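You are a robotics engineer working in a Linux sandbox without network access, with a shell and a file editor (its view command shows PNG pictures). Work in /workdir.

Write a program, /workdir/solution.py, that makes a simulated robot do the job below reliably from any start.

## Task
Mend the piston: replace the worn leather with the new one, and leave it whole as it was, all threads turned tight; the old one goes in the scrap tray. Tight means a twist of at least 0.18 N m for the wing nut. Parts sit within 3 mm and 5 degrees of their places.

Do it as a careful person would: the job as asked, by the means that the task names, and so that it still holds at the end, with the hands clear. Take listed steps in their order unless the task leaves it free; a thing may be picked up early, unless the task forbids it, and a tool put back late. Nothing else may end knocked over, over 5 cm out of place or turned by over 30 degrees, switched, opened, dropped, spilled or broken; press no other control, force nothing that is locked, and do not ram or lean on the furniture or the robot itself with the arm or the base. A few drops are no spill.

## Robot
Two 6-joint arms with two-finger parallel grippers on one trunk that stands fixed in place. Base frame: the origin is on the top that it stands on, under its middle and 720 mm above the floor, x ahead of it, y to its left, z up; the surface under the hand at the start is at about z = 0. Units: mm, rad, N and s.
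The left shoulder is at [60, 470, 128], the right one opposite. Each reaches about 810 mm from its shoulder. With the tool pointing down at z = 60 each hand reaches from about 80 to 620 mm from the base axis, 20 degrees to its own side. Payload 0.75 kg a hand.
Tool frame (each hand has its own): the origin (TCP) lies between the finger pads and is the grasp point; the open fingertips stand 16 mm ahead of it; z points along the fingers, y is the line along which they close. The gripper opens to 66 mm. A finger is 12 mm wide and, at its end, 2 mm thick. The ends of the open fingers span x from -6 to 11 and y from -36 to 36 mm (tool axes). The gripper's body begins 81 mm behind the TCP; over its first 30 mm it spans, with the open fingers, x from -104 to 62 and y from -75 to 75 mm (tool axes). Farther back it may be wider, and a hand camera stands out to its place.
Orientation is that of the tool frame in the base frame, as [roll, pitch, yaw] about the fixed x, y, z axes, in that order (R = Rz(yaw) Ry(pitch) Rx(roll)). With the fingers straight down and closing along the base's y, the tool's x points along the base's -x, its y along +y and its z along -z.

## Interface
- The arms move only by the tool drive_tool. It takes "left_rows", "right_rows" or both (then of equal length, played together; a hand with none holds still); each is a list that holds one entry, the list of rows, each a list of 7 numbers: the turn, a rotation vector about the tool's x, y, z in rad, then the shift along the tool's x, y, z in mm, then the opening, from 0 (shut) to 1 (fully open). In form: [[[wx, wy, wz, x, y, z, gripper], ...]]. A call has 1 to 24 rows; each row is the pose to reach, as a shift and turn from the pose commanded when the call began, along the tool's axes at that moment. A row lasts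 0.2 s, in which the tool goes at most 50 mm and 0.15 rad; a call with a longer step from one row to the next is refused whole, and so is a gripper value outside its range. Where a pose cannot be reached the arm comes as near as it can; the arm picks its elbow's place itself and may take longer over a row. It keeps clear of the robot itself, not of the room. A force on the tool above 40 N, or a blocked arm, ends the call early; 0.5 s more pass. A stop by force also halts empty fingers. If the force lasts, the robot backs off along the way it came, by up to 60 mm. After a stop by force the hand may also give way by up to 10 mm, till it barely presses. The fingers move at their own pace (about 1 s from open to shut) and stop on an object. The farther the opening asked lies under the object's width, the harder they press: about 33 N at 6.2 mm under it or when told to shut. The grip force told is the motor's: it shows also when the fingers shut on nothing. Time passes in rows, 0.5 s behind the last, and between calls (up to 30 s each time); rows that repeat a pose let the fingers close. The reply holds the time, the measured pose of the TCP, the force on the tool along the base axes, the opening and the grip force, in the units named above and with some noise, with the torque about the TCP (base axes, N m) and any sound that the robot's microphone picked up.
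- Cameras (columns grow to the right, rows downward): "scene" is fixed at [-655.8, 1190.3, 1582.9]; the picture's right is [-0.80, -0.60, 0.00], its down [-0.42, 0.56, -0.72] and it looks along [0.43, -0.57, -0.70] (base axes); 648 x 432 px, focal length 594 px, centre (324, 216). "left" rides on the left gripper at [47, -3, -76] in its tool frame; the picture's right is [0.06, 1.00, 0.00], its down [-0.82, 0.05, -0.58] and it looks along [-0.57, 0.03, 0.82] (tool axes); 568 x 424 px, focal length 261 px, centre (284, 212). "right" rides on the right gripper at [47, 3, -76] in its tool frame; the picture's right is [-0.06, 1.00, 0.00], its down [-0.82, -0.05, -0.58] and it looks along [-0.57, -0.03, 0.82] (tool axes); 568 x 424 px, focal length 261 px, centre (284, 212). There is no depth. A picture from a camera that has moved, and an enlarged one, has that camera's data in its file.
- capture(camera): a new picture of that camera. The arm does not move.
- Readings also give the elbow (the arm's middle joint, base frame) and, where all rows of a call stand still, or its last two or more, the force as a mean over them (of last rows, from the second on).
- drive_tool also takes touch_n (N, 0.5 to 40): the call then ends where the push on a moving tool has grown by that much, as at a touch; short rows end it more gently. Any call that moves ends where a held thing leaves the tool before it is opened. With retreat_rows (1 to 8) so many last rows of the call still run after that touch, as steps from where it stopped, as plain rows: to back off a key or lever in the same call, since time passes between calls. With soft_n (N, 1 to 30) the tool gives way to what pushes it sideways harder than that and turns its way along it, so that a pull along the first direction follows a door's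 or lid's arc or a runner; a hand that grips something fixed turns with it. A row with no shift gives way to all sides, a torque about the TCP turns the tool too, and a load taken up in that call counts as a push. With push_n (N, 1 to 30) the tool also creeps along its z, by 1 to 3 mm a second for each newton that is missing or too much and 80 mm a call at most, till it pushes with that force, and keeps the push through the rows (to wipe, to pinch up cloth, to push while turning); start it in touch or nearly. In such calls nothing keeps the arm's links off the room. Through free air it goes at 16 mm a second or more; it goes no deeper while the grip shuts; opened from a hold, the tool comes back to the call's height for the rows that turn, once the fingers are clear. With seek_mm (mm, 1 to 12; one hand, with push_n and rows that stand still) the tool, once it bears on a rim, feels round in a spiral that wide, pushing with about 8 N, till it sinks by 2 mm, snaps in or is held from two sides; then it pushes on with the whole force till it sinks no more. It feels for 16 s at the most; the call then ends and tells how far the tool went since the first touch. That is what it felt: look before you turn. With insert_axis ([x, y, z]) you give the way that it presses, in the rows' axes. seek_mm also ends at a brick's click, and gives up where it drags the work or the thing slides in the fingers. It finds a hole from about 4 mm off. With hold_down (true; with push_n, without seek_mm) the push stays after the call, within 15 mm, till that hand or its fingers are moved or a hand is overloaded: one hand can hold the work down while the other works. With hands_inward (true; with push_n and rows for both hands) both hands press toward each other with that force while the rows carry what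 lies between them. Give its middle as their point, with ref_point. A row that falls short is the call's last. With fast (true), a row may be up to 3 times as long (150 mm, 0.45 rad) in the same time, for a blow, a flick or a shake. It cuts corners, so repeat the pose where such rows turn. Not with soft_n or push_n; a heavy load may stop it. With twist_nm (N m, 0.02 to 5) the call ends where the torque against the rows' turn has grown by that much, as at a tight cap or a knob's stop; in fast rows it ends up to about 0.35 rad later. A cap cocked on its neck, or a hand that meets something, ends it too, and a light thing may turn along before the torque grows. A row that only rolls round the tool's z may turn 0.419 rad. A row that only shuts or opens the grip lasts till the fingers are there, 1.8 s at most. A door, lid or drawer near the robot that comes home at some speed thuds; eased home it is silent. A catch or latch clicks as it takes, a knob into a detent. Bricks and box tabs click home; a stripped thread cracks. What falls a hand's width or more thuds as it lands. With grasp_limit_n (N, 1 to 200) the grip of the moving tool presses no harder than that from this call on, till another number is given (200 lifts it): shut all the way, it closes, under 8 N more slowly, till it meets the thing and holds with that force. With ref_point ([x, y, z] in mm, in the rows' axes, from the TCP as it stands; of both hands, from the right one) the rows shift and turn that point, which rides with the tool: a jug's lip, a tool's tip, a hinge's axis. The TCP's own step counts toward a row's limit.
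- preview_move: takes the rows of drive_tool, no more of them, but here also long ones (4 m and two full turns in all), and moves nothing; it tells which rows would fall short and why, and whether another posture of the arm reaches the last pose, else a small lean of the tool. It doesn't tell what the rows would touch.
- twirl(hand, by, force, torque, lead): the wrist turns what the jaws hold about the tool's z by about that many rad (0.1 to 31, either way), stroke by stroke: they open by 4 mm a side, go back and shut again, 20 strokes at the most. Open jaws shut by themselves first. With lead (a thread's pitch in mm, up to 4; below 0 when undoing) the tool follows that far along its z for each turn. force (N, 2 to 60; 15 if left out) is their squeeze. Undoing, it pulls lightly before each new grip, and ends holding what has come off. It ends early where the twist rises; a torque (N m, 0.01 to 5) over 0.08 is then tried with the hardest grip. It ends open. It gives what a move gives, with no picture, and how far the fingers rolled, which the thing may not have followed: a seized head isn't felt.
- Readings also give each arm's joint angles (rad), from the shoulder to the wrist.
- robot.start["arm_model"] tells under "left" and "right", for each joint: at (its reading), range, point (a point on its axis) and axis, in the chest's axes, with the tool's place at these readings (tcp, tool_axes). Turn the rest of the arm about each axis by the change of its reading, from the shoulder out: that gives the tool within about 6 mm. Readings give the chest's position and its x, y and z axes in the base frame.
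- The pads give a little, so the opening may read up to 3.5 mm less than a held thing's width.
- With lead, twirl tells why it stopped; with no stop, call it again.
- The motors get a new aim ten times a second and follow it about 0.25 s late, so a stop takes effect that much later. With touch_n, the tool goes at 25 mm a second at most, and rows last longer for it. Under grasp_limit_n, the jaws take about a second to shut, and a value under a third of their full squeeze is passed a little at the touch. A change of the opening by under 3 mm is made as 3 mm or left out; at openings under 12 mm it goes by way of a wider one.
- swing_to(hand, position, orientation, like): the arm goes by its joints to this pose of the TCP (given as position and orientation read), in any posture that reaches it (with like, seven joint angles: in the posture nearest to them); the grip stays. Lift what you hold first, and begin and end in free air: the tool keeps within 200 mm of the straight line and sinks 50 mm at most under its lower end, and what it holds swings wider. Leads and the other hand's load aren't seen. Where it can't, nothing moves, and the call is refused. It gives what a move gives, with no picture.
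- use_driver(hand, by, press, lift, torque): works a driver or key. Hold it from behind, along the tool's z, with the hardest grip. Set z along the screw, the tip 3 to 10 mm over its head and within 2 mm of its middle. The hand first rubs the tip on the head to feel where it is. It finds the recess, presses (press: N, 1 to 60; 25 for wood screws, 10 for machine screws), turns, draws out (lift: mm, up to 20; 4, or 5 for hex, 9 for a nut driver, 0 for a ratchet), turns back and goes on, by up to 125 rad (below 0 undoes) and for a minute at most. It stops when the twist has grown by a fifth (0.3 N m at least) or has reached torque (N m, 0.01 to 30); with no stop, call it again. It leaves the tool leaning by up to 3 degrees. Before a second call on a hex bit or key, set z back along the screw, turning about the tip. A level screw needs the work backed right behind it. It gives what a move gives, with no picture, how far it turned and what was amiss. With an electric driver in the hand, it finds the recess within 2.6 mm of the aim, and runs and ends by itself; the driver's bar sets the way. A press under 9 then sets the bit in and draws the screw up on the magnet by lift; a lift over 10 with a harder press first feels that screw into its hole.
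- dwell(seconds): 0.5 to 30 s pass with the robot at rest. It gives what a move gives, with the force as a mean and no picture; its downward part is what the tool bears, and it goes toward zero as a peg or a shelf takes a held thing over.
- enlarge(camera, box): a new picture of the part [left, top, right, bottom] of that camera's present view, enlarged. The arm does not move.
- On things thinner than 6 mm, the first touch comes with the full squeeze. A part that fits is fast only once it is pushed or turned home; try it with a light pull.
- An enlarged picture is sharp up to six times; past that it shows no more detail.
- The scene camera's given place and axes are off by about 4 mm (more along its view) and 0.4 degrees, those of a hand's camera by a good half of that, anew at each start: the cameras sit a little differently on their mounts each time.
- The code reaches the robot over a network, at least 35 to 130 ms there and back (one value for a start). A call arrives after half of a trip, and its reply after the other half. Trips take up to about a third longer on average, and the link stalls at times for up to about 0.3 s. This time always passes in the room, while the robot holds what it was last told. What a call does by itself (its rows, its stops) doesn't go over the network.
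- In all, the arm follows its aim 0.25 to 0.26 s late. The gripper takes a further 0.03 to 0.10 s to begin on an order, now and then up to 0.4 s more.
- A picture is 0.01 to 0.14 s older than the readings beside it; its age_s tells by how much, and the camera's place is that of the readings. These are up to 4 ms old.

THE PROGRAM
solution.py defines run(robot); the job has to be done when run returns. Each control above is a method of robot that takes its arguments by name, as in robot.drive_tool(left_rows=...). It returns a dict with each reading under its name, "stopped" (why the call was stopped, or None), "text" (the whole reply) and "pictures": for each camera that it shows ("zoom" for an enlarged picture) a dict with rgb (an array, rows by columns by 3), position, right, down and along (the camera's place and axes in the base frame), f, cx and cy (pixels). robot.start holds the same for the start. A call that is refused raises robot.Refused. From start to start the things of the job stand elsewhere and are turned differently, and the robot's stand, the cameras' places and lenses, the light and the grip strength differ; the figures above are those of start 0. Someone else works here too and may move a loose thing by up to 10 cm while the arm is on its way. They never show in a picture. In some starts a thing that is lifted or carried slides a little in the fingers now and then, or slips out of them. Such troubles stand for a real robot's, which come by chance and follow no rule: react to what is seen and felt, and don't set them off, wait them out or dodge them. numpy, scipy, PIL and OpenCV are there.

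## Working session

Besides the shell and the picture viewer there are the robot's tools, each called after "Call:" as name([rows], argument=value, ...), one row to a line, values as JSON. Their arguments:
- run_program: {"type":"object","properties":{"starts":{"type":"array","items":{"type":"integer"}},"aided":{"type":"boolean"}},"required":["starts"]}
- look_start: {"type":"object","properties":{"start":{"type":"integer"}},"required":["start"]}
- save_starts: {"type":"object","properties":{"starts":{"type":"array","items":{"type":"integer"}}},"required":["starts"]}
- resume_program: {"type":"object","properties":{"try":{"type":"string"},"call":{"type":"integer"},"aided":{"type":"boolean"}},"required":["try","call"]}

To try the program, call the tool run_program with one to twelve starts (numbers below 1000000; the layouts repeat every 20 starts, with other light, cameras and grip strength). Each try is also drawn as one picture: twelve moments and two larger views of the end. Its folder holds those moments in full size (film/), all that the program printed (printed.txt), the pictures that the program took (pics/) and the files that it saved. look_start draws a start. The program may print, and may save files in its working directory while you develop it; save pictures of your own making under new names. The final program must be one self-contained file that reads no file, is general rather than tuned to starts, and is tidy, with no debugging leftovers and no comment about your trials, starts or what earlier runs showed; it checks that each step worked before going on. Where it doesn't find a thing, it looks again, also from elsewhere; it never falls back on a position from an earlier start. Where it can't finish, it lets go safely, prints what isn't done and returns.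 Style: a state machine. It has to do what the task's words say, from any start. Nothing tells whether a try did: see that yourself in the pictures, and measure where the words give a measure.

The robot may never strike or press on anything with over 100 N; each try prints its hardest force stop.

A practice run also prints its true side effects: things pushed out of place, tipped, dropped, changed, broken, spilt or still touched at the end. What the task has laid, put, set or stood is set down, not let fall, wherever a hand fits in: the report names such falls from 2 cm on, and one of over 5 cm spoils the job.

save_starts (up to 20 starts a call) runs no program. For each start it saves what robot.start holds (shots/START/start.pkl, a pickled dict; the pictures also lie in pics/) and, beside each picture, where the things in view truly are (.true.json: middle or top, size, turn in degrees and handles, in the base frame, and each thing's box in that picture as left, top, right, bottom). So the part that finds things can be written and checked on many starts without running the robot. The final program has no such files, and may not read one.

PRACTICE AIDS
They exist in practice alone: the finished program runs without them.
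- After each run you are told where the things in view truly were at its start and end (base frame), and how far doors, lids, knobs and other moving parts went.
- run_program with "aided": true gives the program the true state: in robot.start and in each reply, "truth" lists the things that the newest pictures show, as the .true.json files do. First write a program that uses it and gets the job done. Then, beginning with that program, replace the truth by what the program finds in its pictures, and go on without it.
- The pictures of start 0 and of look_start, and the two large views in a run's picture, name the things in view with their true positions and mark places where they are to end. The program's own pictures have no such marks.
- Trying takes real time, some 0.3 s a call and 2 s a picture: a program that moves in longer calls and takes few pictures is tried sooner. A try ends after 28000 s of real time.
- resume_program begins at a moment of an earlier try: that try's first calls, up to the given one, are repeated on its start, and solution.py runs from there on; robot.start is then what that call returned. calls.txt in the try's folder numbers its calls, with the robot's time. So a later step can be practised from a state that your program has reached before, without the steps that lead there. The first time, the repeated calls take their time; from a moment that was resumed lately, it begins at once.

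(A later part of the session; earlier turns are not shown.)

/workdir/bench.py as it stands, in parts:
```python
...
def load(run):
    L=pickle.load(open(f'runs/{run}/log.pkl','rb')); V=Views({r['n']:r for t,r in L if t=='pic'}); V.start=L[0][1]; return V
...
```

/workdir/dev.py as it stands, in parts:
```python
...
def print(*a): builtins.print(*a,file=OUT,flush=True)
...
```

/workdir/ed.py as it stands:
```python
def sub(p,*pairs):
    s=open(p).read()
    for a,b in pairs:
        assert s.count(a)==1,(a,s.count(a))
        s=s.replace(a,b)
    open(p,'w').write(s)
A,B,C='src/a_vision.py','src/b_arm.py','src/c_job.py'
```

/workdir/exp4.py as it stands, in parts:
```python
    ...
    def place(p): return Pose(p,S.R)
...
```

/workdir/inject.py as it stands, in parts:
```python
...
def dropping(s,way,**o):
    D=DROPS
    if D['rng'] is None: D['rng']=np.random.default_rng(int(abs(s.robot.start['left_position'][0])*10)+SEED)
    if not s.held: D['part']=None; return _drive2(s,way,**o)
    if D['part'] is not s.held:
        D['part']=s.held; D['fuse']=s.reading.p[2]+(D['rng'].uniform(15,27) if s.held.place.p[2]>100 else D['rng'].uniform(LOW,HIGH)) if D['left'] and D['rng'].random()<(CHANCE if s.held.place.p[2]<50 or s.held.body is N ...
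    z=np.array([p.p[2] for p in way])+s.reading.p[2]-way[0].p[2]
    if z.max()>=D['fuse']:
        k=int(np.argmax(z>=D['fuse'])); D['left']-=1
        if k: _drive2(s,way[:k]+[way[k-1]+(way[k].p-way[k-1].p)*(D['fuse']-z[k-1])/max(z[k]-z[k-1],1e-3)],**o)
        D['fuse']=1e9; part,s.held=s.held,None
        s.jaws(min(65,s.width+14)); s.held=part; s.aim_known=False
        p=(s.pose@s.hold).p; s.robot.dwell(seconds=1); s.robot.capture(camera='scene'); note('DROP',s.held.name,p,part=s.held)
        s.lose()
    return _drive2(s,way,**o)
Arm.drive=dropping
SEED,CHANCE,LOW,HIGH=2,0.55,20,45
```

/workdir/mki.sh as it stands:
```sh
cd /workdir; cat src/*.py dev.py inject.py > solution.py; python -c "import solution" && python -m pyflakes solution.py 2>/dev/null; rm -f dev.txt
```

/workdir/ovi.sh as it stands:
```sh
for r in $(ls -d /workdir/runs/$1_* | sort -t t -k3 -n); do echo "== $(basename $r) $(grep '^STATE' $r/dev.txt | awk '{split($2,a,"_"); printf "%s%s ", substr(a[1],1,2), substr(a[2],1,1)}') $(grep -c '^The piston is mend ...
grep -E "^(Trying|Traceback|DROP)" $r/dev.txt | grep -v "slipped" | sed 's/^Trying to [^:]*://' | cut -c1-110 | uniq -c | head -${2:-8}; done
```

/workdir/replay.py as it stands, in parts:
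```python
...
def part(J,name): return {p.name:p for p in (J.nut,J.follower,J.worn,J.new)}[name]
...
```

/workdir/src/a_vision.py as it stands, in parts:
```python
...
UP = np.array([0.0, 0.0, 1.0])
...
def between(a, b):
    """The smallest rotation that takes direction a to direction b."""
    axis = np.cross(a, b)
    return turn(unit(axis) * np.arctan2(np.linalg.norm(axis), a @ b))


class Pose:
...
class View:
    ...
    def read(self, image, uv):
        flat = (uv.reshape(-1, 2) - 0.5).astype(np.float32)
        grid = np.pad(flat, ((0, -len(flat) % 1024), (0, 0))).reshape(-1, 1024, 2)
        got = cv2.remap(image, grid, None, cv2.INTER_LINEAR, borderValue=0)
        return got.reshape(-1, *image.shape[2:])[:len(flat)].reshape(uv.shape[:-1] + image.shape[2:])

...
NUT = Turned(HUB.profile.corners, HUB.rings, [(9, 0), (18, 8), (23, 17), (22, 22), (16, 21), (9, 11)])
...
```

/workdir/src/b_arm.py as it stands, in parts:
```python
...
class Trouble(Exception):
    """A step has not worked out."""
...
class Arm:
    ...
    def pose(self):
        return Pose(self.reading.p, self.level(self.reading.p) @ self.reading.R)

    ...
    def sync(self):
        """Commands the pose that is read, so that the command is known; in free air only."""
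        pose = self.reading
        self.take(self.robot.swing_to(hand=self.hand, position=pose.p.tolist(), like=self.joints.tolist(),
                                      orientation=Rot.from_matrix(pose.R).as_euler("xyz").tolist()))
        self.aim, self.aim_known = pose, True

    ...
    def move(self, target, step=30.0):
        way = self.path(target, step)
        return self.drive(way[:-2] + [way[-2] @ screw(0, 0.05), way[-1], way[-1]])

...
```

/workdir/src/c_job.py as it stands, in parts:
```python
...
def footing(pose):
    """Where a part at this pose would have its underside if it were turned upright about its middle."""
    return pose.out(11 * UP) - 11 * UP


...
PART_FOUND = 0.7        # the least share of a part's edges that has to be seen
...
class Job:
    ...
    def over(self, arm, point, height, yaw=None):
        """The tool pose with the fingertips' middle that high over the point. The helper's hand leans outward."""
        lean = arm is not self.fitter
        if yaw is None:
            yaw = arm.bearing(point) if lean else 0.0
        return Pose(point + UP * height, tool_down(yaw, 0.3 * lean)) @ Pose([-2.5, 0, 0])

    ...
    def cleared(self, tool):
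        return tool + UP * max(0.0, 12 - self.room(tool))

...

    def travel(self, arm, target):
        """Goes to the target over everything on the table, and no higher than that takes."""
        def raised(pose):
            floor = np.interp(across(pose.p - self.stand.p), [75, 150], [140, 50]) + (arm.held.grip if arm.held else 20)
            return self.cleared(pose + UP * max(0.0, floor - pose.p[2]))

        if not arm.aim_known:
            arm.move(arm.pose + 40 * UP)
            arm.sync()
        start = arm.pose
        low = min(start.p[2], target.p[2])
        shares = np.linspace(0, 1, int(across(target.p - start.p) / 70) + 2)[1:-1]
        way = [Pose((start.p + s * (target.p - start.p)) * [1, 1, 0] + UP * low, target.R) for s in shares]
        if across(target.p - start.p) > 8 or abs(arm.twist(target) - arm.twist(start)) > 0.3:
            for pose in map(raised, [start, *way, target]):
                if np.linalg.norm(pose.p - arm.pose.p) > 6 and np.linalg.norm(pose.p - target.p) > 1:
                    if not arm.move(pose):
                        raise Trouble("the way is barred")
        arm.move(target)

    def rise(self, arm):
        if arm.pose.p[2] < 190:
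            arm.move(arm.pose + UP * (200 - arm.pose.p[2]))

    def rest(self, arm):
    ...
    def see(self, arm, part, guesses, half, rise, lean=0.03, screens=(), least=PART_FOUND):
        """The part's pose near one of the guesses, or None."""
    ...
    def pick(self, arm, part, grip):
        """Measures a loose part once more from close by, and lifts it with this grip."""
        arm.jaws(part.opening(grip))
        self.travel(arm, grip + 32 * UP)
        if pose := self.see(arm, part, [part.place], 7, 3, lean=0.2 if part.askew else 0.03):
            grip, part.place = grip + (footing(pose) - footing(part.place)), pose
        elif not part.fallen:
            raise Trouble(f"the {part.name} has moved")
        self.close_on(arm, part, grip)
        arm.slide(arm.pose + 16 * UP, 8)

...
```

```bash
cd /workdir && for s in 76 90; do echo == $s; tac runs/030_start$s/dev.txt | sed '/^DROP/q' | tac | grep -vE "^(scan|stand|spot)|slide<|visit_stand|free_spot<park|<scan" | sed 's/lead \[[^]]*\]//; s/right hand out of reach, approached as far as the arm can/OOR/' | cut -c1-235 | head -34; done
```

```text
== 76
DROP wing nut [218.03 -43.91 138.01] | true [219.0, 0.0, 29.0] y-170.0 t0
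Trying to take the wing nut off: the wing nut slipped from the fingers.
STATE PARK_NUT 
  #160 jaws<recover<work r t 229.1 p [221.7 -44.2 158.9]  F [ 0.3  0.3 -2.4] Mz 0.0 q7 1.20 w 45.8 0.0
  #164 jaws<recover<work r t 233.8 p [221.9 -43.8 191.2]  F [ 1.1  2.2 -1.4] Mz 0.03 q7 1.20 w 65.8 0.1
see wing nut 0.12 0.53 [219.9  -44.84 106.8 ] [ 0.21 -0.09] tool [ 0.07  2.42 45.64] | true [219.0, 0.0, 29.0] y-170.0 t0
  #197 travel<locate<park r t 282.4 p [221.6  -5.1 173.6]  F [-0.2  0.3  2.6] Mz -0.03 q7 1.25 w 65.8 0.0
see wing nut 0.56 0.94 [220.99   1.6   18.45] [-10.21  -2.1 ] tool [  2.24   1.01 155.28] | true [219.0, 0.0, 29.0] y-170.0 t0
Trying to take the wing nut off: there is no room for the hand at the wing nut.
STATE PARK_NUT 
see wing nut 0.12 0.52 [219.86 -44.77 107.19] [0.21 0.1 ] tool [ 0.64  2.62 43.28] | true [219.0, 0.0, 29.0] y-170.0 t0
  #230 travel<locate<park r t 329.9 p [222.3  -4.3 164.5]  F [2.2 4.3 1.9] Mz 0.01 q7 1.24 w 65.8 0.0
see wing nut 0.77 0.95 [220.89   1.35  21.24] [-11.08  -2.35] tool [  1.16   3.98 143.65] | true [219.0, 0.0, 29.0] y-170.0 t0
choose wing nut cost 1.30 cramp 6.05 yaw 1.76 lean 0.45 
  #234 jaws<pick<park r t 331.2 p [222.2  -4.6 164.1]  F [1.1 4.8 2. ] Mz -0.04 q7 1.24 w 65.8 0.0
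  #235 travel<pick<park r t 335.2 p [219.7   3.9 159.7]  F [-2.2 -6.7 -1.5] Mz 0.0 q7 -0.01 w 65.8 0.1 OOR: row 17 (row 17: joint 5 at its end (1 is at the shoulder); short by 2.0 mm and 0.087 rad)
Trying to take the wing nut off: the way is barred.
STATE PARK_NUT 
see wing nut 0.07 0.51 [216.02 -46.21 118.57] [-0.03  0.04] tool [ 2.36 -0.64 35.67] | true [219.0, 0.0, 29.0] y-170.0 t0
  #268 travel<locate<park r t 385.9 p [221.7  -4.8 167.9]  F [0.3 2.  0.5] Mz 0.01 q7 1.25 w 65.8 0.0
  #269 travel<locate<park r t 387.1 p [223.2  -0.8 160.2]  F [-1.  -6.9 -1.1] Mz -0.04 q7 1.24 w 65.8 0.1
see wing nut 0.77 0.94 [220.93   1.46  20.94] [-11.16  -1.53] tool [  1.9    2.18 139.22] | true [219.0, 0.0, 29.0] y-170.0 t0
choose wing nut cost 1.30 cramp 6.04 yaw -1.37 lean 0.45 
  #273 jaws<pick<park r t 388.4 p [223.2  -0.5 160.3]  F [-1.9 -6.3 -1.4] Mz -0.01 q7 1.24 w 65.8 0.1
  #274 travel<pick<park r t 392.6 p [215.6   2.4  93.5]  F [-3.2 -9.7 -1. ] Mz 0.06 q7 2.66 w 65.8 0.1
see wing nut 0.71 0.85 [217.48   1.63  21.44] [0.24 0.15] tool [29.39  1.71 66.11] | true [219.0, 0.0, 29.0] y-170.0 t0
  #285 settle<close_on<pick r t 403.7 p [216.2   3.1  43.4]  F [-1.2 -0.4 -2.8] Mz 0.04 q7 2.68 w 65.8 0.1
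  #286 settle<close_on<pick r t 404.9 p [216.1   0.8  44.3]  F [ 1.1  5.7 -1.7] Mz 0.02 q7 2.69 w 65.8 0.0
  #287 settle<close_on<pick r t 406.1 p [217.5   3.6  47.1]  F [-0.7  0.4 -2.2] Mz -0.06 q7 2.69 w 65.8 0.0
  #288 jaws<close_on<pick r t 407.8 p [214.5   5.8  49.4]  F [-2.4 -1.  -0.6] Mz 0.01 q7 2.69 w 44.4 32.6
  #289 close_on<pick<park r t 409.0 p [214.5   6.   49.8]  F [-3.  -2.6 -2.2] Mz 0.02 q7 2.69 w 44.4 33.6
  #290 close_on<pick<park r t 410.2 p [214.3   6.3  50.2]  F [-3.2 -1.7 -2.9] Mz 0.0 q7 2.69 w 44.4 32.8
  #291 close_on<pick<park r t 411.4 p [214.3   6.4  50.6]  F [-2.5 -1.2 -3.2] Mz -0.04 q7 2.69 w 44.4 32.8
choose wing nut cost 0.00 cramp 0 yaw 0.00 lean 0.43 
== 90
DROP wing nut [223.84 -31.44 130.15] | true [235.0, 14.0, 27.0] y157.0 t90
Trying to take the wing nut off: the wing nut slipped from the fingers.
STATE PARK_NUT 
  #190 jaws<recover<work r t 247.2 p [225.6 -31.  151.4]  F [ 1.1  3.1 -0.8] Mz -0.01 q7 1.20 w 45.9 0.0
  #194 jaws<recover<work r t 251.7 p [226.3 -30.1 183.7]  F [-0.2 -0.4 -3.1] Mz 0.0 q7 1.19 w 65.9 0.0
see wing nut 0.08 0.70 [226.93 -33.85  95.56] [0.07 0.  ] tool [-3.55  1.73 51.66] | true [235.0, 14.0, 27.0] y157.0 t90
  #226 travel<locate<park r t 299.1 p [234.8  14.3 177.6]  F [-0.2  0.7  2.1] Mz -0.05 q7 1.25 w 65.9 0.1
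  #227 travel<locate<park r t 300.2 p [239.5  21.4 151.5]  F [-3.3 -9.  -3.9] Mz 0.03 q7 1.25 w 65.9 0.0
see wing nut 0.58 0.90 [240.36  27.31  25.76] [-19.58 -53.82] tool [ -0.77   6.14 125.46] | true [235.0, 14.0, 27.0] y157.0 t90
choose wing nut cost 2.51 cramp 0 yaw 1.23 lean 0.30 
  #231 jaws<pick<park r t 301.3 p [239.6  21.5 151.6]  F [-2.5 -8.6 -2.5] Mz 0.0 q7 1.25 w 65.9 0.2
  #232 travel<pick<park r t 302.4 p [239.2  21.8 159.4]  F [-2.8 -8.3 -2.7] Mz -0.01 q7 1.24 w 65.9 0.0
  #233 travel<pick<park r t 305.8 p [237.5  15.6 158.8]  F [-0.7 -4.  -0.8] Mz -0.02 q7 0.26 w 65.9 0.1 OOR: row 14 (row 14: joint 5 at its end (1 is at the shoulder); short by 2.0 mm and 0.105 rad)
Trying to take the wing nut off: the way is barred.
STATE PARK_NUT 
Trying to take the wing nut off: the way is barred.
STATE PARK_NUT 
Trying to take the wing nut off: the way is barred.
STATE PARK_NUT 
Trying to take the wing nut off: the way is barred.
STATE PARK_NUT 
Trying to take the wing nut off: the way is barred.
STATE PARK_NUT 
Trying to take the wing nut off: the way is barred.
  #249 rise<rest<withdraw r t 320.6 p [235.1   4.1  79.9]  F [ 1.5  4.4 -2.7] Mz -0.01 q7 0.34 w 65.9 0.1 OOR: row 2 (row 2: joint 5 at its end (1 is at the shoulder); short by 20.0 mm and 0.0 rad)
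  #250 rest<withdraw<work r t 324.1 p [ 170.  -302.4  274.3]  F [1.2 3.2 1.2] Mz 0.01 q7 1.04 w 65.9 0.0
Not done: take the wing nut off; take the follower off; put the worn leather in the scrap tray; fit the new leather; fit the follower; set the wing nut on the rod; screw the wing nut down; tighten the wing nut; check the result
real 418 cpu 41
```

```bash
cd /workdir && f(){ sed 's/lead \[[^]]*\]//; s/right hand out of reach, approached as far as the arm can/OOR/' | cut -c1-200; }; grep -E "^  #(29[2-9]|30[0-9]|31[0-9]) " runs/030_start76/dev.txt | f | head -16; echo; grep -E "^  #(23[3-9]|24[0-9]) " runs/030_start90/dev.txt | f | head -8; python - <<'E'
import pickle
S=pickle.load(open('shots/0/start.pkl','rb')); print(S['arm_model']['right']['range'])
E
```

```text
  #292 slide<pick<park r t 412.6 p [215.7   7.6  56.6]  F [-0.4 -0.3 -2.2] Mz 0.02 q7 2.68 w 44.4 32.7
  #293 slide<pick<park r t 413.9 p [213.8   6.7  62.9]  F [ 1.1  2.5 -2.4] Mz 0.04 q7 2.67 w 44.4 33.3
  #294 slide<pick<park r t 415.1 p [212.8   4.2  65.5]  F [ 3.  11.5 -0.6] Mz -0.02 q7 2.68 w 44.4 33.1
  #295 slide<pick<park r t 416.4 p [214.4   6.6  66.4]  F [ -2.6 -10.4  -1.1] Mz 0.03 q7 2.67 w 44.4 32.6
  #297 travel<set_down<park r t 418.0 p [214.7  10.3 139.6]  F [-0.3 -3.   0.2] Mz 0.05 q7 2.62 w 44.4 32.4 OOR: row 4 (row 4: joint 5 at its end (1 is at the shoulder); short by 12.0 mm and 0.017 rad
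  #298 travel<free_spot<recover r t 419.1 p [215.1  10.1 135.3]  F [ 0.  -2.4 -2.3] Mz 0.02 q7 2.62 w 44.4 32.7 OOR: row 2 (row 2: joint 5 at its end (1 is at the shoulder); short by 15.0 mm and 0.035
  #300 travel<free_spot<recover r t 421.1 p [214.8   7.5 126.6]  F [-0.4 -3.1 -0.8] Mz 0.06 q7 2.65 w 44.4 32.9 OOR: row 2 (row 2: joint 5 at its end (1 is at the shoulder); short by 20.0 mm and 0.035
  #301 travel<free_spot<recover r t 422.2 p [214.8   7.6 127.6]  F [1.  5.6 1.6] Mz -0.01 q7 2.65 w 44.4 33.6 OOR: row 2 (row 2: joint 5 at its end (1 is at the shoulder); short by 19.0 mm and 0.052 r
  #303 travel<free_spot<recover r t 424.1 p [214.4   6.9 118.3]  F [ 0.   0.2 -0.3] Mz 0.03 q7 2.65 w 44.4 33.2 OOR: row 2 (row 2: joint 5 at its end (1 is at the shoulder); short by 15.0 mm and 0.035
  #304 travel<free_spot<recover r t 425.1 p [214.7   7.1 122.2]  F [ 0.2 -3.1 -2. ] Mz 0.04 q7 2.66 w 44.4 33.1 OOR: row 2 (row 2: joint 5 at its end (1 is at the shoulder); short by 16.0 mm and 0.035
  #306 travel<free_spot<recover r t 427.0 p [214.5   4.8 109.5]  F [ 0.9  1.1 -0.2] Mz 0.04 q7 2.67 w 44.4 32.5 OOR: row 2 (row 2: joint 5 at its end (1 is at the shoulder); short by 17.0 mm and 0.035
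  #307 travel<free_spot<recover r t 428.2 p [213.8   2.4 110.8]  F [ 0.6  4.4 -2.5] Mz 0.02 q7 2.69 w 44.4 32.5 OOR: row 2 (row 2: joint 5 at its end (1 is at the shoulder); short by 11.0 mm and 0.017
  #309 travel<free_spot<recover r t 430.1 p [213.7   1.6 104.6]  F [-1.4 -3.4  0.1] Mz 0.02 q7 2.69 w 44.4 32.7 OOR: row 2 (row 2: joint 5 at its end (1 is at the shoulder); short by 24.0 mm and 0.052
  #310 travel<free_spot<recover r t 431.1 p [213.3  -0.7  99.9]  F [-0.1 -1.3 -2.9] Mz 0.06 q7 2.71 w 44.4 32.8 OOR: row 2 (row 2: joint 5 at its end (1 is at the shoulder); short by 11.0 mm and 0.017
  #312 travel<free_spot<recover r t 433.0 p [212.2  -4.4  88.5]  F [2.1 9.4 0.2] Mz -0.03 q7 2.70 w 44.4 32.4 OOR: row 2 (row 2: joint 5 at its end (1 is at the shoulder); short by 11.0 mm and 0.0 rad
  #313 rise<rest<withdraw r t 434.0 p [212.3  -3.6  92.2]  F [ 1.7  5.3 -1.1] Mz 0.01 q7 2.70 w 44.4 32.4 OOR: row 2 (row 2: joint 5 at its end (1 is at the shoulder); short by 23.0 mm and 0.0 rad)

  #233 travel<pick<park r t 305.8 p [237.5  15.6 158.8]  F [-0.7 -4.  -0.8] Mz -0.02 q7 0.26 w 65.9 0.1 OOR: row 14 (row 14: joint 5 at its end (1 is at the shoulder); short by 2.0 mm and 0.105 rad)
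  #234 travel<free_spot<park r t 306.7 p [237.3  15.  160.5]  F [-0.5 -1.6  0.3] Mz 0.02 q7 0.26 w 65.9 0.0 OOR: row 2 (row 2: the arm is stretched; short by 20.0 mm and 0.052 rad)
  #236 travel<free_spot<park r t 308.6 p [237.9  16.3 135.7]  F [ 1.4  4.2 -1.4] Mz -0.07 q7 0.29 w 65.9 0.1 OOR: row 2 (row 2: the arm is stretched; short by 4.0 mm and 0.035 rad)
  #237 travel<free_spot<park r t 309.6 p [237.4  14.8 146.1]  F [-0.2 -1.3 -1.5] Mz -0.01 q7 0.28 w 65.9 0.0 OOR: row 2 (row 2: the arm is stretched; short by 17.0 mm and 0.035 rad)
  #239 travel<free_spot<park r t 311.4 p [236.7  12.7 139. ]  F [-2.  -4.2 -0.4] Mz 0.02 q7 0.32 w 65.9 0.1 OOR: row 2 (row 2: joint 5 at its end (1 is at the shoulder); short by 22.0 mm and 0.035 rad
  #240 travel<free_spot<park r t 312.4 p [236.8  12.8 127.4]  F [ 1.2  2.4 -1.1] Mz 0.05 q7 0.32 w 65.9 0.1 OOR: row 2 (row 2: joint 5 at its end (1 is at the shoulder); short by 15.0 mm and 0.035 rad
  #242 travel<free_spot<park r t 314.2 p [237.3  11.  124.4]  F [-0.9 -4.5 -0.2] Mz 0.02 q7 0.33 w 65.9 0.0 OOR: row 2 (row 2: joint 5 at its end (1 is at the shoulder); short by 13.0 mm and 0.035 rad
  #243 travel<free_spot<park r t 315.1 p [237.1  11.4 130.4]  F [-0.6 -2.   0.9] Mz 0.01 q7 0.33 w 65.9 0.0 OOR: row 2 (row 2: joint 5 at its end (1 is at the shoulder); short by 18.0 mm and 0.052 rad
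[[-3.05433, 3.05433], [-1.81514, 1.22173], [0.0, 0.0], [0.03491, 3.10669], [-3.05433, 3.05433], [-1.8326, 2.19911], [-3.05433, 3.05433]]
```

```bash
cd /workdir && cat > e7.py <<'E'
from ed import *
sub(C,('''    def travel(self, arm, target):''','''    def eased(self, arm, pose):
        """The pose without a strong lean, with which the wrist could not rise or go far."""
        usual = self.over(arm, pose.p, 0).axis
        return Pose(pose.p, between(pose.axis, usual) @ pose.R) if pose.axis @ usual < np.cos(0.22) else pose

    def travel(self, arm, target):'''),
("            return self.cleared(pose + UP * max(0.0, floor - pose.p[2]))\n","            return self.cleared(self.eased(arm, pose) + UP * max(0.0, floor - pose.p[2]))\n"),
("            arm.move(arm.pose + 40 * UP)\n            arm.sync()","            arm.move(self.cleared(self.eased(arm, arm.pose) + 40 * UP))\n            arm.sync()"),
("            arm.move(arm.pose + UP * (200 - arm.pose.p[2]))\n","            arm.move(self.eased(arm, arm.pose) + UP * (200 - arm.pose.p[2]))\n"),
)
s=open('inject.py').read().replace("SEED,CHANCE,LOW,HIGH=2,0.55,20,45","SEED,CHANCE,LOW,HIGH=3,0.9,20,45").replace("(CHANCE if s.held.place.p[2]<50 or s.held.body is NUT else .15)","(CHANCE if s.held.place.p[2]>100 else 0)").replace("uniform(15,27)","uniform(22,29)").replace("left=4","left=2")
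open('inject.py','w').write(s)
E
python e7.py; sh mki.sh; grep -n "self.rest(\|self.rise(" src/c_job.py; sed -n '/^Trying.*met something/=' runs/030_start87/dev.txt; grep -B14 "met something" runs/030_start87/dev.txt | sed 's/lead \[[^]]*\]//' | cut -c1-150
```

```text
142:            self.rise(arm)
148:                self.rest(other)
297:        self.rise(arm)
714:            self.rest(arm)
512
scan new leather 0.80 True [ 310.01 -186.33    6.98] 13.08 | true [319.0, -190.0, 17.0] y148.0 t0
scan new leather 0.32 True [240.15 -52.59  17.62] 89.06 | true [319.0, -190.0, 17.0] y148.0 t0
scan new leather 0.16 True [256.44 -50.17  17.78] 89.86 | true [319.0, -190.0, 17.0] y148.0 t0
scan new leather 0.64 True [ 312.63 -185.02   27.87] 154.17 | true [319.0, -190.0, 17.0] y148.0 t0
scan new leather 0.40 True [240.7  -64.27  17.67] 91.18 | true [319.0, -190.0, 17.0] y148.0 t0
  #557 travel<locate<fit_part r t 707.7 p [ 314.  -189.   108.2]  F [0.4 0.  2.9] Mz -0.07 q7 0.84 w 64.7 0.0
see new leather 0.94 0.98 [ 316.69 -186.57    9.97] [ 0.35 -0.13] tool [-0.22 -0.07 98.58] | true [319.0, -190.0, 17.0] y148.0 t0
choose new leather cost 0.00 cramp 0 yaw -0.00 lean 0.00 
  #561 jaws<pick<fit_part r t 709.2 p [ 313.9 -189.3  107.7]  F [0.1 0.3 2.2] Mz -0.04 q7 0.84 w 64.7 0.1
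  #562 travel<pick<fit_part r t 710.7 p [ 319.8 -187.1   61.3]  F [1.  0.5 2.5] Mz 0.0 q7 0.83 w 64.7 0.0
see new leather 0.07 0.09 [ 321.87 -183.34   14.54] [ 0.02 -0.02] tool [-2.09  3.87 46.86] | true [289.0, -235.0, 17.0] y147.0 t0
  #565 slide<close_on<pick r t 712.3 p [ 319.4 -186.9   51.3]  F [-0.4  0.   1.5] Mz -0.01 q7 0.83 w 64.7 0.0
  #566 slide<close_on<pick r t 713.5 p [ 319.6 -186.    42.6]  F [ 1.3 -0.2  1.6] Mz -0.03 q7 0.83 w 64.7 0.0
  #567 slide<close_on<pick r t 714.8 p [ 323.1 -183.    40.7]  F [ 3.7  2.8 10.5] Mz 0.03 q7 0.83 w 64.4 0.0
Trying to fit the new leather: the fingers met something over the new leather.
```

```bash
cd /workdir && cat > e8.py <<'E'
from ed import *
sub(C,('''        if pose := self.see(arm, part, [part.place], 7, 3, lean=0.2 if part.askew else 0.03):
            grip, part.place = grip + (footing(pose) - footing(part.place)), pose
        elif not part.fallen:
            raise Trouble(f"the {part.name} has moved")
''','''        pose = self.see(arm, part, [part.place], 7, 3, 0.2 if part.askew else 0.03, least=0.5 if part.fallen else PART_FOUND)
        if not pose:
            raise Trouble(f"the {part.name} has moved")
        grip, part.place = grip + (footing(pose) - footing(part.place)), pose
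'''))
E
python e8.py; sh mki.sh
```

```text
(no output)
```

Call:
run_program(starts=[76,90,92,93,94,95,96,97], aided=true)

```text
start 76: the program ran to its end; ended at 2537 s after 1102 calls; force stops 0; side effects: none; picture: runs/031_start76/film.png
truly, at the start (base frame, mm): clamped piston rod middle [218.0, -48.0, 59.0], turned -97.0 degrees; new leather middle [306.0, -217.0, 17.0], turned 22.0 degrees; brass follower middle [218.0, -48.0, 89.0], turned -97.0 degrees; wing nut middle [218.0, -48.0, 115.0], turned -97.0 degrees; worn leather middle [218.0, -48.0, 79.0], turned -97.0 degrees; plunger scrap top [240.0, 196.0, 4.0], turned -94.0 degrees; spares board middle [291.0, -225.0, 15.0], turned -92.0 degrees; scrap tray middle [240.0, 196.0, 14.0], turned -94.0 degrees; piston leaflet middle [536.0, 1.0, 133.0], turned -88.0 degrees
truly, at the end (base frame, mm): clamped piston rod middle [218.0, -48.0, 59.0], turned -97.0 degrees; new leather middle [306.0, -217.0, 17.0], turned 22.0 degrees; brass follower middle [218.0, -48.0, 89.0], turned -97.0 degrees; wing nut middle [220.0, -42.0, 124.0], turned 176.0 degrees; worn leather middle [218.0, -48.0, 79.0], turned -97.0 degrees; plunger scrap top [240.0, 196.0, 4.0], turned -94.0 degrees; scrap tray middle [240.0, 196.0, 14.0], turned -94.0 degrees; spares board middle [291.0, -225.0, 15.0], turned -92.0 degrees

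start 90: the program ran to its end; ended at 800 s after 484 calls; force stops 0; side effects: none; picture: runs/031_start90/film.png
truly, at the start (base frame, mm): clamped piston rod middle [219.0, -37.0, 59.0], turned -69.0 degrees; new leather middle [344.0, -200.0, 17.0], turned 49.0 degrees; brass follower middle [220.0, -37.0, 89.0], turned -69.0 degrees; wing nut middle [219.0, -37.0, 115.0], turned -69.0 degrees; worn leather middle [220.0, -37.0, 79.0], turned -69.0 degrees; plunger scrap top [261.0, 138.0, 4.0], turned -96.0 degrees; spares board middle [320.0, -228.0, 15.0], turned -90.0 degrees; scrap tray middle [261.0, 138.0, 14.0], turned -96.0 degrees; piston leaflet middle [555.0, -28.0, 133.0], turned -88.0 degrees
truly, at the end (base frame, mm): clamped piston rod middle [219.0, -37.0, 59.0], turned -69.0 degrees; new leather middle [344.0, -200.0, 17.0], turned 49.0 degrees; brass follower middle [220.0, -37.0, 89.0], turned -69.0 degrees; wing nut middle [279.0, 26.0, 8.0], turned 41.0 degrees; worn leather middle [220.0, -37.0, 79.0], turned -69.0 degrees; plunger scrap top [261.0, 138.0, 4.0], turned -96.0 degrees; scrap tray middle [261.0, 138.0, 14.0], turned -96.0 degrees; spares board middle [320.0, -228.0, 15.0], turned -90.0 degrees

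start 92: the program ran to its end; ended at 1211 s after 860 calls; force stops 0; side effects: none; picture: runs/031_start92/film.png
truly, at the start (base frame, mm): clamped piston rod middle [242.0, -36.0, 59.0], turned -113.0 degrees; new leather middle [227.0, -190.0, 17.0], turned -73.0 degrees; brass follower middle [242.0, -36.0, 89.0], turned -113.0 degrees; wing nut middle [242.0, -36.0, 115.0], turned -113.0 degrees; worn leather middle [242.0, -36.0, 79.0], turned -113.0 degrees; plunger scrap top [196.0, 160.0, 4.0], turned -86.0 degrees; piston leaflet middle [468.0, -51.0, 133.0], turned -88.0 degrees; spares board middle [218.0, -225.0, 15.0], turned -90.0 degrees; scrap tray middle [196.0, 160.0, 14.0], turned -86.0 degrees; white collecting cup middle [515.0, 445.0, 25.0], turned -90.0 degrees
truly, at the end (base frame, mm): clamped piston rod middle [242.0, -36.0, 59.0], turned -113.0 degrees; new leather middle [242.0, -35.0, 79.0], turned -72.0 degrees; brass follower middle [243.0, -36.0, 89.0], turned -115.0 degrees; wing nut middle [242.0, -36.0, 115.0], turned -36.0 degrees; worn leather middle [203.0, 158.0, 13.0], turned -108.0 degrees; plunger scrap top [196.0, 160.0, 4.0], turned -86.0 degrees; spares board middle [218.0, -225.0, 15.0], turned -90.0 degrees; scrap tray middle [196.0, 160.0, 14.0], turned -86.0 degrees; piston leaflet middle [468.0, -51.0, 133.0], turned -88.0 degrees
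truly, parts that move: mailer right outer wall turns from 90 (shut) to 0 (open) degrees: 0 at the start, 0 to 0 on the way, 0 at the end

start 93: the program ran to its end; ended at 2549 s after 1087 calls; force stops 0; side effects: none; picture: runs/031_start93/film.png
truly, at the start (base frame, mm): clamped piston rod middle [274.0, -43.0, 59.0], turned -73.0 degrees; new leather middle [166.0, -199.0, 17.0], turned -83.0 degrees; brass follower middle [274.0, -43.0, 89.0], turned -73.0 degrees; wing nut middle [274.0, -43.0, 115.0], turned -73.0 degrees; worn leather middle [274.0, -43.0, 79.0], turned -73.0 degrees; plunger scrap top [204.0, 131.0, 4.0], turned -99.0 degrees; piston leaflet middle [466.0, -24.0, 133.0], turned -89.0 degrees; spares board middle [197.0, -224.0, 15.0], turned -89.0 degrees; scrap tray middle [204.0, 131.0, 14.0], turned -99.0 degrees
truly, at the end (base frame, mm): clamped piston rod middle [274.0, -43.0, 59.0], turned -73.0 degrees; new leather middle [166.0, -199.0, 17.0], turned -83.0 degrees; brass follower middle [275.0, -43.0, 89.0], turned -73.0 degrees; wing nut middle [346.0, 54.0, 11.0], turned -132.0 degrees; worn leather middle [275.0, -43.0, 79.0], turned -73.0 degrees; plunger scrap top [204.0, 131.0, 4.0], turned -99.0 degrees; spares board middle [197.0, -224.0, 15.0], turned -89.0 degrees; scrap tray middle [204.0, 131.0, 14.0], turned -99.0 degrees; piston leaflet middle [466.0, -24.0, 133.0], turned -89.0 degrees
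truly, parts that move: mailer right inner wall turns from 90 (shut) to 0 (open) degrees: 0 at the start, 0 to 0 on the way, 0 at the end; mailer right outer wall turns from 90 (shut) to 0 (open) degrees: 0 at the start, 0 to 0 on the way, 0 at the end

start 94: the program ran to its end; ended at 744 s after 422 calls; force stops 0; side effects: none; picture: runs/031_start94/film.png
truly, at the start (base frame, mm): clamped piston rod middle [203.0, -38.0, 59.0], turned -110.0 degrees; new leather middle [184.0, -182.0, 17.0], turned -137.0 degrees; brass follower middle [203.0, -39.0, 89.0], turned -110.0 degrees; wing nut middle [203.0, -38.0, 115.0], turned -110.0 degrees; worn leather middle [203.0, -39.0, 79.0], turned -110.0 degrees; plunger scrap top [195.0, 127.0, 4.0], turned -89.0 degrees; piston leaflet middle [425.0, -5.0, 133.0], turned -89.0 degrees; scrap tray middle [195.0, 127.0, 14.0], turned -89.0 degrees; spares board middle [184.0, -227.0, 15.0], turned -88.0 degrees
truly, at the end (base frame, mm): clamped piston rod middle [203.0, -38.0, 59.0], turned -109.0 degrees; new leather middle [184.0, -182.0, 17.0], turned -137.0 degrees; brass follower middle [203.0, -38.0, 92.0], turned -140.0 degrees; wing nut middle [193.0, 29.0, 26.0], turned 145.0 degrees; worn leather middle [202.0, -39.0, 81.0], turned -136.0 degrees; plunger scrap top [195.0, 128.0, 4.0], turned -89.0 degrees; spares board middle [184.0, -227.0, 15.0], turned -88.0 degrees; scrap tray middle [195.0, 128.0, 14.0], turned -89.0 degrees; piston leaflet middle [425.0, -5.0, 133.0], turned -89.0 degrees
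truly, parts that move: mailer right inner wall turns from 90 (shut) to 0 (open) degrees: 0 at the start, 0 to 0 on the way, 0 at the end; mailer right outer wall turns from 90 (shut) to 0 (open) degrees: 0 at the start, 0 to 0 on the way, 0 at the end

start 95: the program ran to its end; ended at 910 s after 713 calls; force stops 0; side effects: none; picture: runs/031_start95/film.png
truly, at the start (base frame, mm): clamped piston rod middle [191.0, -27.0, 59.0], turned -92.0 degrees; new leather middle [124.0, -180.0, 17.0], turned 168.0 degrees; brass follower middle [191.0, -27.0, 89.0], turned -92.0 degrees; wing nut middle [191.0, -27.0, 115.0], turned -92.0 degrees; worn leather middle [191.0, -27.0, 79.0], turned -92.0 degrees; plunger scrap top [125.0, 140.0, 4.0], turned -96.0 degrees; piston leaflet middle [371.0, -47.0, 133.0], turned -91.0 degrees; scrap tray middle [125.0, 140.0, 14.0], turned -96.0 degrees; spares board middle [105.0, -208.0, 15.0], turned -88.0 degrees
truly, at the end (base frame, mm): clamped piston rod middle [191.0, -27.0, 59.0], turned -92.0 degrees; new leather middle [191.0, -26.0, 79.0], turned 164.0 degrees; brass follower middle [191.0, -26.0, 89.0], turned -90.0 degrees; wing nut middle [191.0, -27.0, 115.0], turned 129.0 degrees; worn leather middle [122.0, 137.0, 13.0], turned -97.0 degrees; plunger scrap top [125.0, 140.0, 4.0], turned -96.0 degrees; spares board middle [105.0, -208.0, 15.0], turned -88.0 degrees; scrap tray middle [125.0, 140.0, 14.0], turned -96.0 degrees; piston leaflet middle [371.0, -47.0, 133.0], turned -91.0 degrees; white collecting cup middle [415.0, 445.0, 25.0], turned -90.0 degrees

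start 96: the program ran to its end; ended at 945 s after 732 calls; force stops 0; side effects: none; picture: runs/031_start96/film.png
truly, at the start (base frame, mm): clamped piston rod middle [218.0, -48.0, 59.0], turned -97.0 degrees; new leather middle [306.0, -217.0, 17.0], turned 22.0 degrees; brass follower middle [218.0, -48.0, 89.0], turned -97.0 degrees; worn leather middle [218.0, -48.0, 79.0], turned -97.0 degrees; plunger scrap top [240.0, 196.0, 4.0], turned -94.0 degrees; spares board middle [291.0, -224.0, 15.0], turned -92.0 degrees; scrap tray middle [240.0, 196.0, 14.0], turned -94.0 degrees; piston leaflet middle [536.0, 1.0, 133.0], turned -88.0 degrees
truly, at the end (base frame, mm): clamped piston rod middle [218.0, -48.0, 59.0], turned -97.0 degrees; new leather middle [219.0, -47.0, 79.0], turned 19.0 degrees; brass follower middle [218.0, -48.0, 89.0], turned -113.0 degrees; wing nut middle [218.0, -48.0, 115.0], turned 151.0 degrees; worn leather middle [239.0, 198.0, 13.0], turned -74.0 degrees; plunger scrap top [240.0, 196.0, 4.0], turned -94.0 degrees; scrap tray middle [240.0, 196.0, 14.0], turned -94.0 degrees; spares board middle [291.0, -224.0, 15.0], turned -92.0 degrees

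start 97: the program ran to its end; ended at 966 s after 716 calls; force stops 0; side effects: none; picture: runs/031_start97/film.png
truly, at the start (base frame, mm): clamped piston rod middle [246.0, -20.0, 59.0], turned -69.0 degrees; new leather middle [219.0, -195.0, 17.0], turned -139.0 degrees; brass follower middle [246.0, -20.0, 89.0], turned -69.0 degrees; wing nut middle [246.0, -20.0, 115.0], turned -69.0 degrees; worn leather middle [246.0, -20.0, 79.0], turned -69.0 degrees; plunger scrap top [149.0, 180.0, 4.0], turned -73.0 degrees; piston leaflet middle [456.0, -33.0, 133.0], turned -89.0 degrees; spares board middle [170.0, -221.0, 15.0], turned -100.0 degrees; scrap tray middle [149.0, 180.0, 14.0], turned -73.0 degrees
truly, at the end (base frame, mm): clamped piston rod middle [246.0, -20.0, 59.0], turned -69.0 degrees; new leather middle [246.0, -19.0, 79.0], turned -135.0 degrees; brass follower middle [246.0, -19.0, 89.0], turned -66.0 degrees; wing nut middle [246.0, -20.0, 115.0], turned 133.0 degrees; worn leather middle [147.0, 180.0, 13.0], turned -75.0 degrees; plunger scrap top [149.0, 180.0, 4.0], turned -73.0 degrees; spares board middle [170.0, -221.0, 15.0], turned -100.0 degrees; scrap tray middle [149.0, 180.0, 14.0], turned -73.0 degrees; piston leaflet middle [456.0, -33.0, 133.0], turned -89.0 degrees; white collecting cup middle [515.0, 445.0, 25.0], turned -90.0 degrees
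truly, parts that move: mailer right inner wall turns from 90 (shut) to 0 (open) degrees: 0 at the start, 0 to 0 on the way, 0 at the end; mailer right outer wall turns from 90 (shut) to 0 (open) degrees: 0 at the start, 0 to 0 on the way, 0 at the end; mailer left outer wall turns from 90 (shut) to 0 (open) degrees: 0 at the start, 0 to 0 on the way, 0 at the end; mailer left inner wall turns from 90 (shut) to 0 (open) degrees: 0 at the start, 0 to 0 on the way, 0 at the end
```

```bash
cd /workdir && sh ovi.sh 031 9
```

```text
== 031_start76 SU UN PAN PAN PAN PAN PAN PAN PAN PAN  0
      1 DROP wing nut [219.51 -45.31 139.72] | true [220.0, -42.0, 124.0] y176.0 t32
      3  the wing nut is not found.
      1  there is no room for the hand at the wing nut.
      3  the wing nut is not found.
== 031_start90 SU UN PAN PAN PAN PAN PAN PAN PAN PAN  0
      1 DROP wing nut [222.48 -31.79 136.64] | true [279.0, 26.0, 8.0] y41.0 t124
      7  there is no room for the hand at the wing nut.
== 031_start92 SU UN PAN PAN PAN PAF SCL SCL FIL FIL FIF FIF FIF FIN FIN SCD TI IN  1
      1 DROP wing nut [245.35 -36.41 144.97] | true [242.0, -36.0, 122.0] y179.0 t0
      1 DROP wing nut [234.84 -93.66 142.58] | true [232.0, -92.0, 29.0] y177.0 t0
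== 031_start93 SU UN PAN PAN PAN PAN PAN PAN PAN PAN  0
      1 DROP wing nut [270.94 -39.86 139.42] | true [274.0, -43.0, 122.0] y-179.0 t0
      1 DROP wing nut [271.14 -38.73 138.82] | true [346.0, 54.0, 11.0] y-132.0 t0
      6  the wing nut is not found.
== 031_start94 SU UN PAN PAN PAN PAN PAN PAN PAN PAN  0
      1 DROP wing nut [204.49 -34.92 142.52] | true [193.0, 29.0, 26.0] y145.0 t127
      1  the wing nut is not found.
      6  the way is barred.
== 031_start95 SU UN PAN PAN PAN PAF SCL SCL FIL FIL FIF FIF FIN FIN SCD TI IN  1
      1 DROP wing nut [193.19 -24.8  138.05] | true [191.0, -27.0, 122.0] y-178.0 t0
      1 DROP wing nut [192.53 -26.28 136.24] | true [191.0, -27.0, 122.0] y178.0 t0
== 031_start96 SU UN PAN PAN PAN PAF SCL SCL FIL FIL FIF FIF FIN FIN SCD TI IN  1
      1 DROP wing nut [219.1  -45.38 136.89] | true [218.0, -48.0, 122.0] y-175.0 t0
      1 DROP wing nut [218.7  -45.5  138.72] | true [218.0, -48.0, 122.0] y-179.0 t0
== 031_start97 SU UN PAN PAF SCL SCL FIL FIL FIF FIF FIN FIN SCD TI IN  1
```

```bash
cd /workdir; f(){ sed 's/lead \[[^]]*\]//; s/right hand out of reach, approached as far as the arm can/OOR/; s/Mz [^ ]*//' | cut -c1-215; }; grep -vE "^(scan|stand|spot)" runs/031_start94/dev.txt | grep -B9 -A7 -m1 "way is barred" | f; echo; grep -vE "^(scan|stand|spot)" runs/031_start94/dev.txt | tail -7 | f; echo == 90;  grep -E "^see wing" runs/031_start90/dev.txt | tail -1 | cut -c1-150
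```

```text
  #383 travel<scan<<genexpr> r t 671.1 p [212.8 -26.9 292.9]  F [-3.1 -9.1 -5.8]  q7 1.23 w 65.9 0.1
  #395 travel<locate<park r t 701.9 p [231.8  19.8 175.8]  F [-0.2  1.4  1.6]  q7 1.25 w 65.9 0.0
  #396 travel<locate<park r t 703.7 p [253.5  80.5  89.8]  F [-2.4 -4.6 -0.1]  q7 1.24 w 65.9 0.0
  #397 travel<locate<park r t 704.9 p [254.2  79.4  84.3]  F [0.  0.3 1.6]  q7 1.23 w 65.9 0.0
see wing nut 0.28 0.57 [265.99  67.88  -2.97] [-52.7   21.23] tool [-11.53 -10.73  87.33] | true [193.0, 29.0, 26.0] y145.0 t127
see wing nut 0.39 0.46 [245.85  82.66  10.11] [-18.24   7.33] tool [ 8.53  4.04 73.86] | true [193.0, 29.0, 26.0] y145.0 t127
  #402 rise<scan<<genexpr> r t 722.1 p [252.6  76.   87.2]  F [-2.1 -4.2 -0.2]  q7 1.22 w 65.9 0.1 OOR: row 2 (row 2: the arm is stretched; short by 22.0 mm and 0.0 rad)
  #403 travel<scan<<genexpr> r t 723.1 p [252.9  76.5  94.1]  F [-0.6 -2.5  0.4]  q7 1.22 w 65.9 0.0 OOR: row 2 (row 2: the arm is stretched; short by 16.0 mm and 0.035 rad)
  #405 travel<scan<<genexpr> r t 725.0 p [252.   73.3  77. ]  F [-0.5 -1.3 -2. ]  q7 1.25 w 65.9 0.0 OOR: row 2 (row 2: the arm is stretched; short by 7.0 mm and 0.017 rad)
Trying to take the wing nut off: the way is barred.
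STATE PARK_NUT 
  #406 travel<free_spot<park r t 726.0 p [252.4  73.9  93.7]  F [-0.8 -1.7  0. ]  q7 1.25 w 65.9 0.1 OOR: row 2 (row 2: the arm is stretched; short by 15.0 mm and 0.035 rad)
  #408 travel<free_spot<park r t 727.7 p [251.6  71.5  87.3]  F [-0.1 -2.5 -0.8]  q7 1.27 w 65.9 0.1 OOR: row 2 (row 2: the arm is stretched; short by 8.0 mm and 0.017 rad)
Trying to take the wing nut off: the way is barred.
STATE PARK_NUT 
  #409 travel<free_spot<park r t 728.7 p [251.2  68.4  83.1]  F [ 2.   4.  -2.1]  q7 1.29 w 65.9 0.0 OOR: row 2 (row 2: the arm is stretched; short by 11.0 mm and 0.017 rad)
  #411 travel<free_spot<park r t 730.6 p [250.1  65.5  82.4]  F [-0.8 -3.4 -0.3]  q7 1.30 w 65.9 0.1 OOR: row 2 (row 2: the arm is stretched; short by 8.0 mm and 0.017 rad)

  #418 travel<free_spot<park r t 737.3 p [248.   58.5  71.3]  F [ 0.  -1.3  0.9]  q7 1.32 w 65.9 0.1 OOR: row 2 (row 2: the arm is stretched; short by 15.0 mm and 0.035 rad)
  #420 travel<free_spot<park r t 739.2 p [246.7  53.4  45.4]  F [ 2.5  4.8 -0.9]  q7 1.32 w 65.9 0.1 OOR: row 2 (row 2: the arm is stretched; short by 13.0 mm and 0.0 rad)
Trying to take the wing nut off: the way is barred.
  #421 rise<rest<withdraw r t 740.1 p [245.6  51.1  52.4]  F [ 0.3  0.5 -2.6]  q7 1.31 w 65.9 0.0 OOR: row 2 (row 2: the arm is stretched; short by 17.0 mm and 0.0 rad)
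  #422 rest<withdraw<work r t 744.0 p [ 169.3 -302.3  273.5]  F [0.8 2.9 1.2]  q7 0.99 w 65.9 0.0
Not done: take the wing nut off; take the follower off; put the worn leather in the scrap tray; fit the new leather; fit the follower; set the wing nut on the rod; screw the wing nut down; tighten the wing nut; chec
real 1385 cpu 389
== 90
see wing nut 0.44 0.71 [271.3   40.06   6.59] [ 35.39 -45.04] tool [ 2.45 11.19 79.64] | true [279.0, 26.0, 8.0] y41.0 t124
```

```bash
cd /workdir && python - <<'E'
import pickle,numpy as np
np.set_printoptions(precision=1,suppress=True)
for s in (0,7):
    S=pickle.load(open(f'shots/{s}/start.pkl','rb')); m=S['arm_model']['right']; P=np.array(m['point']); print(P.tolist(), m['tcp'])
    print([round(float(np.linalg.norm(a-b))) for a,b in zip(P,P[1:])], np.linalg.norm(P[5]-m['tcp']), np.linalg.norm(P[5]-P[3]), np.linalg.norm(P[3]-P[1]))
E
```

```text
[[60.0, -470.0, -48.0], [60.0, -470.0, 0.0], [60.0, -470.0, 0.0], [149.7, -357.4, 269.9], [270.2, -206.4, 321.7], [330.4, -130.8, 347.6], [329.4, -132.0, 242.8]] [328.6, -133.0, 147.8]
[48, 0, 306, 200, 100, 105] 199.82021919715734 300.0622268796924 305.89354357357723
[[60.0, -470.0, -48.0], [60.0, -470.0, 0.0], [60.0, -470.0, 0.0], [114.3, -377.3, 286.4], [211.0, -212.4, 345.4], [259.3, -130.0, 375.0], [258.7, -131.0, 270.2]] [258.3, -131.8, 175.2]
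[48, 0, 306, 200, 100, 105] 199.8106103288812 300.0537451857584 305.88680913043635
```

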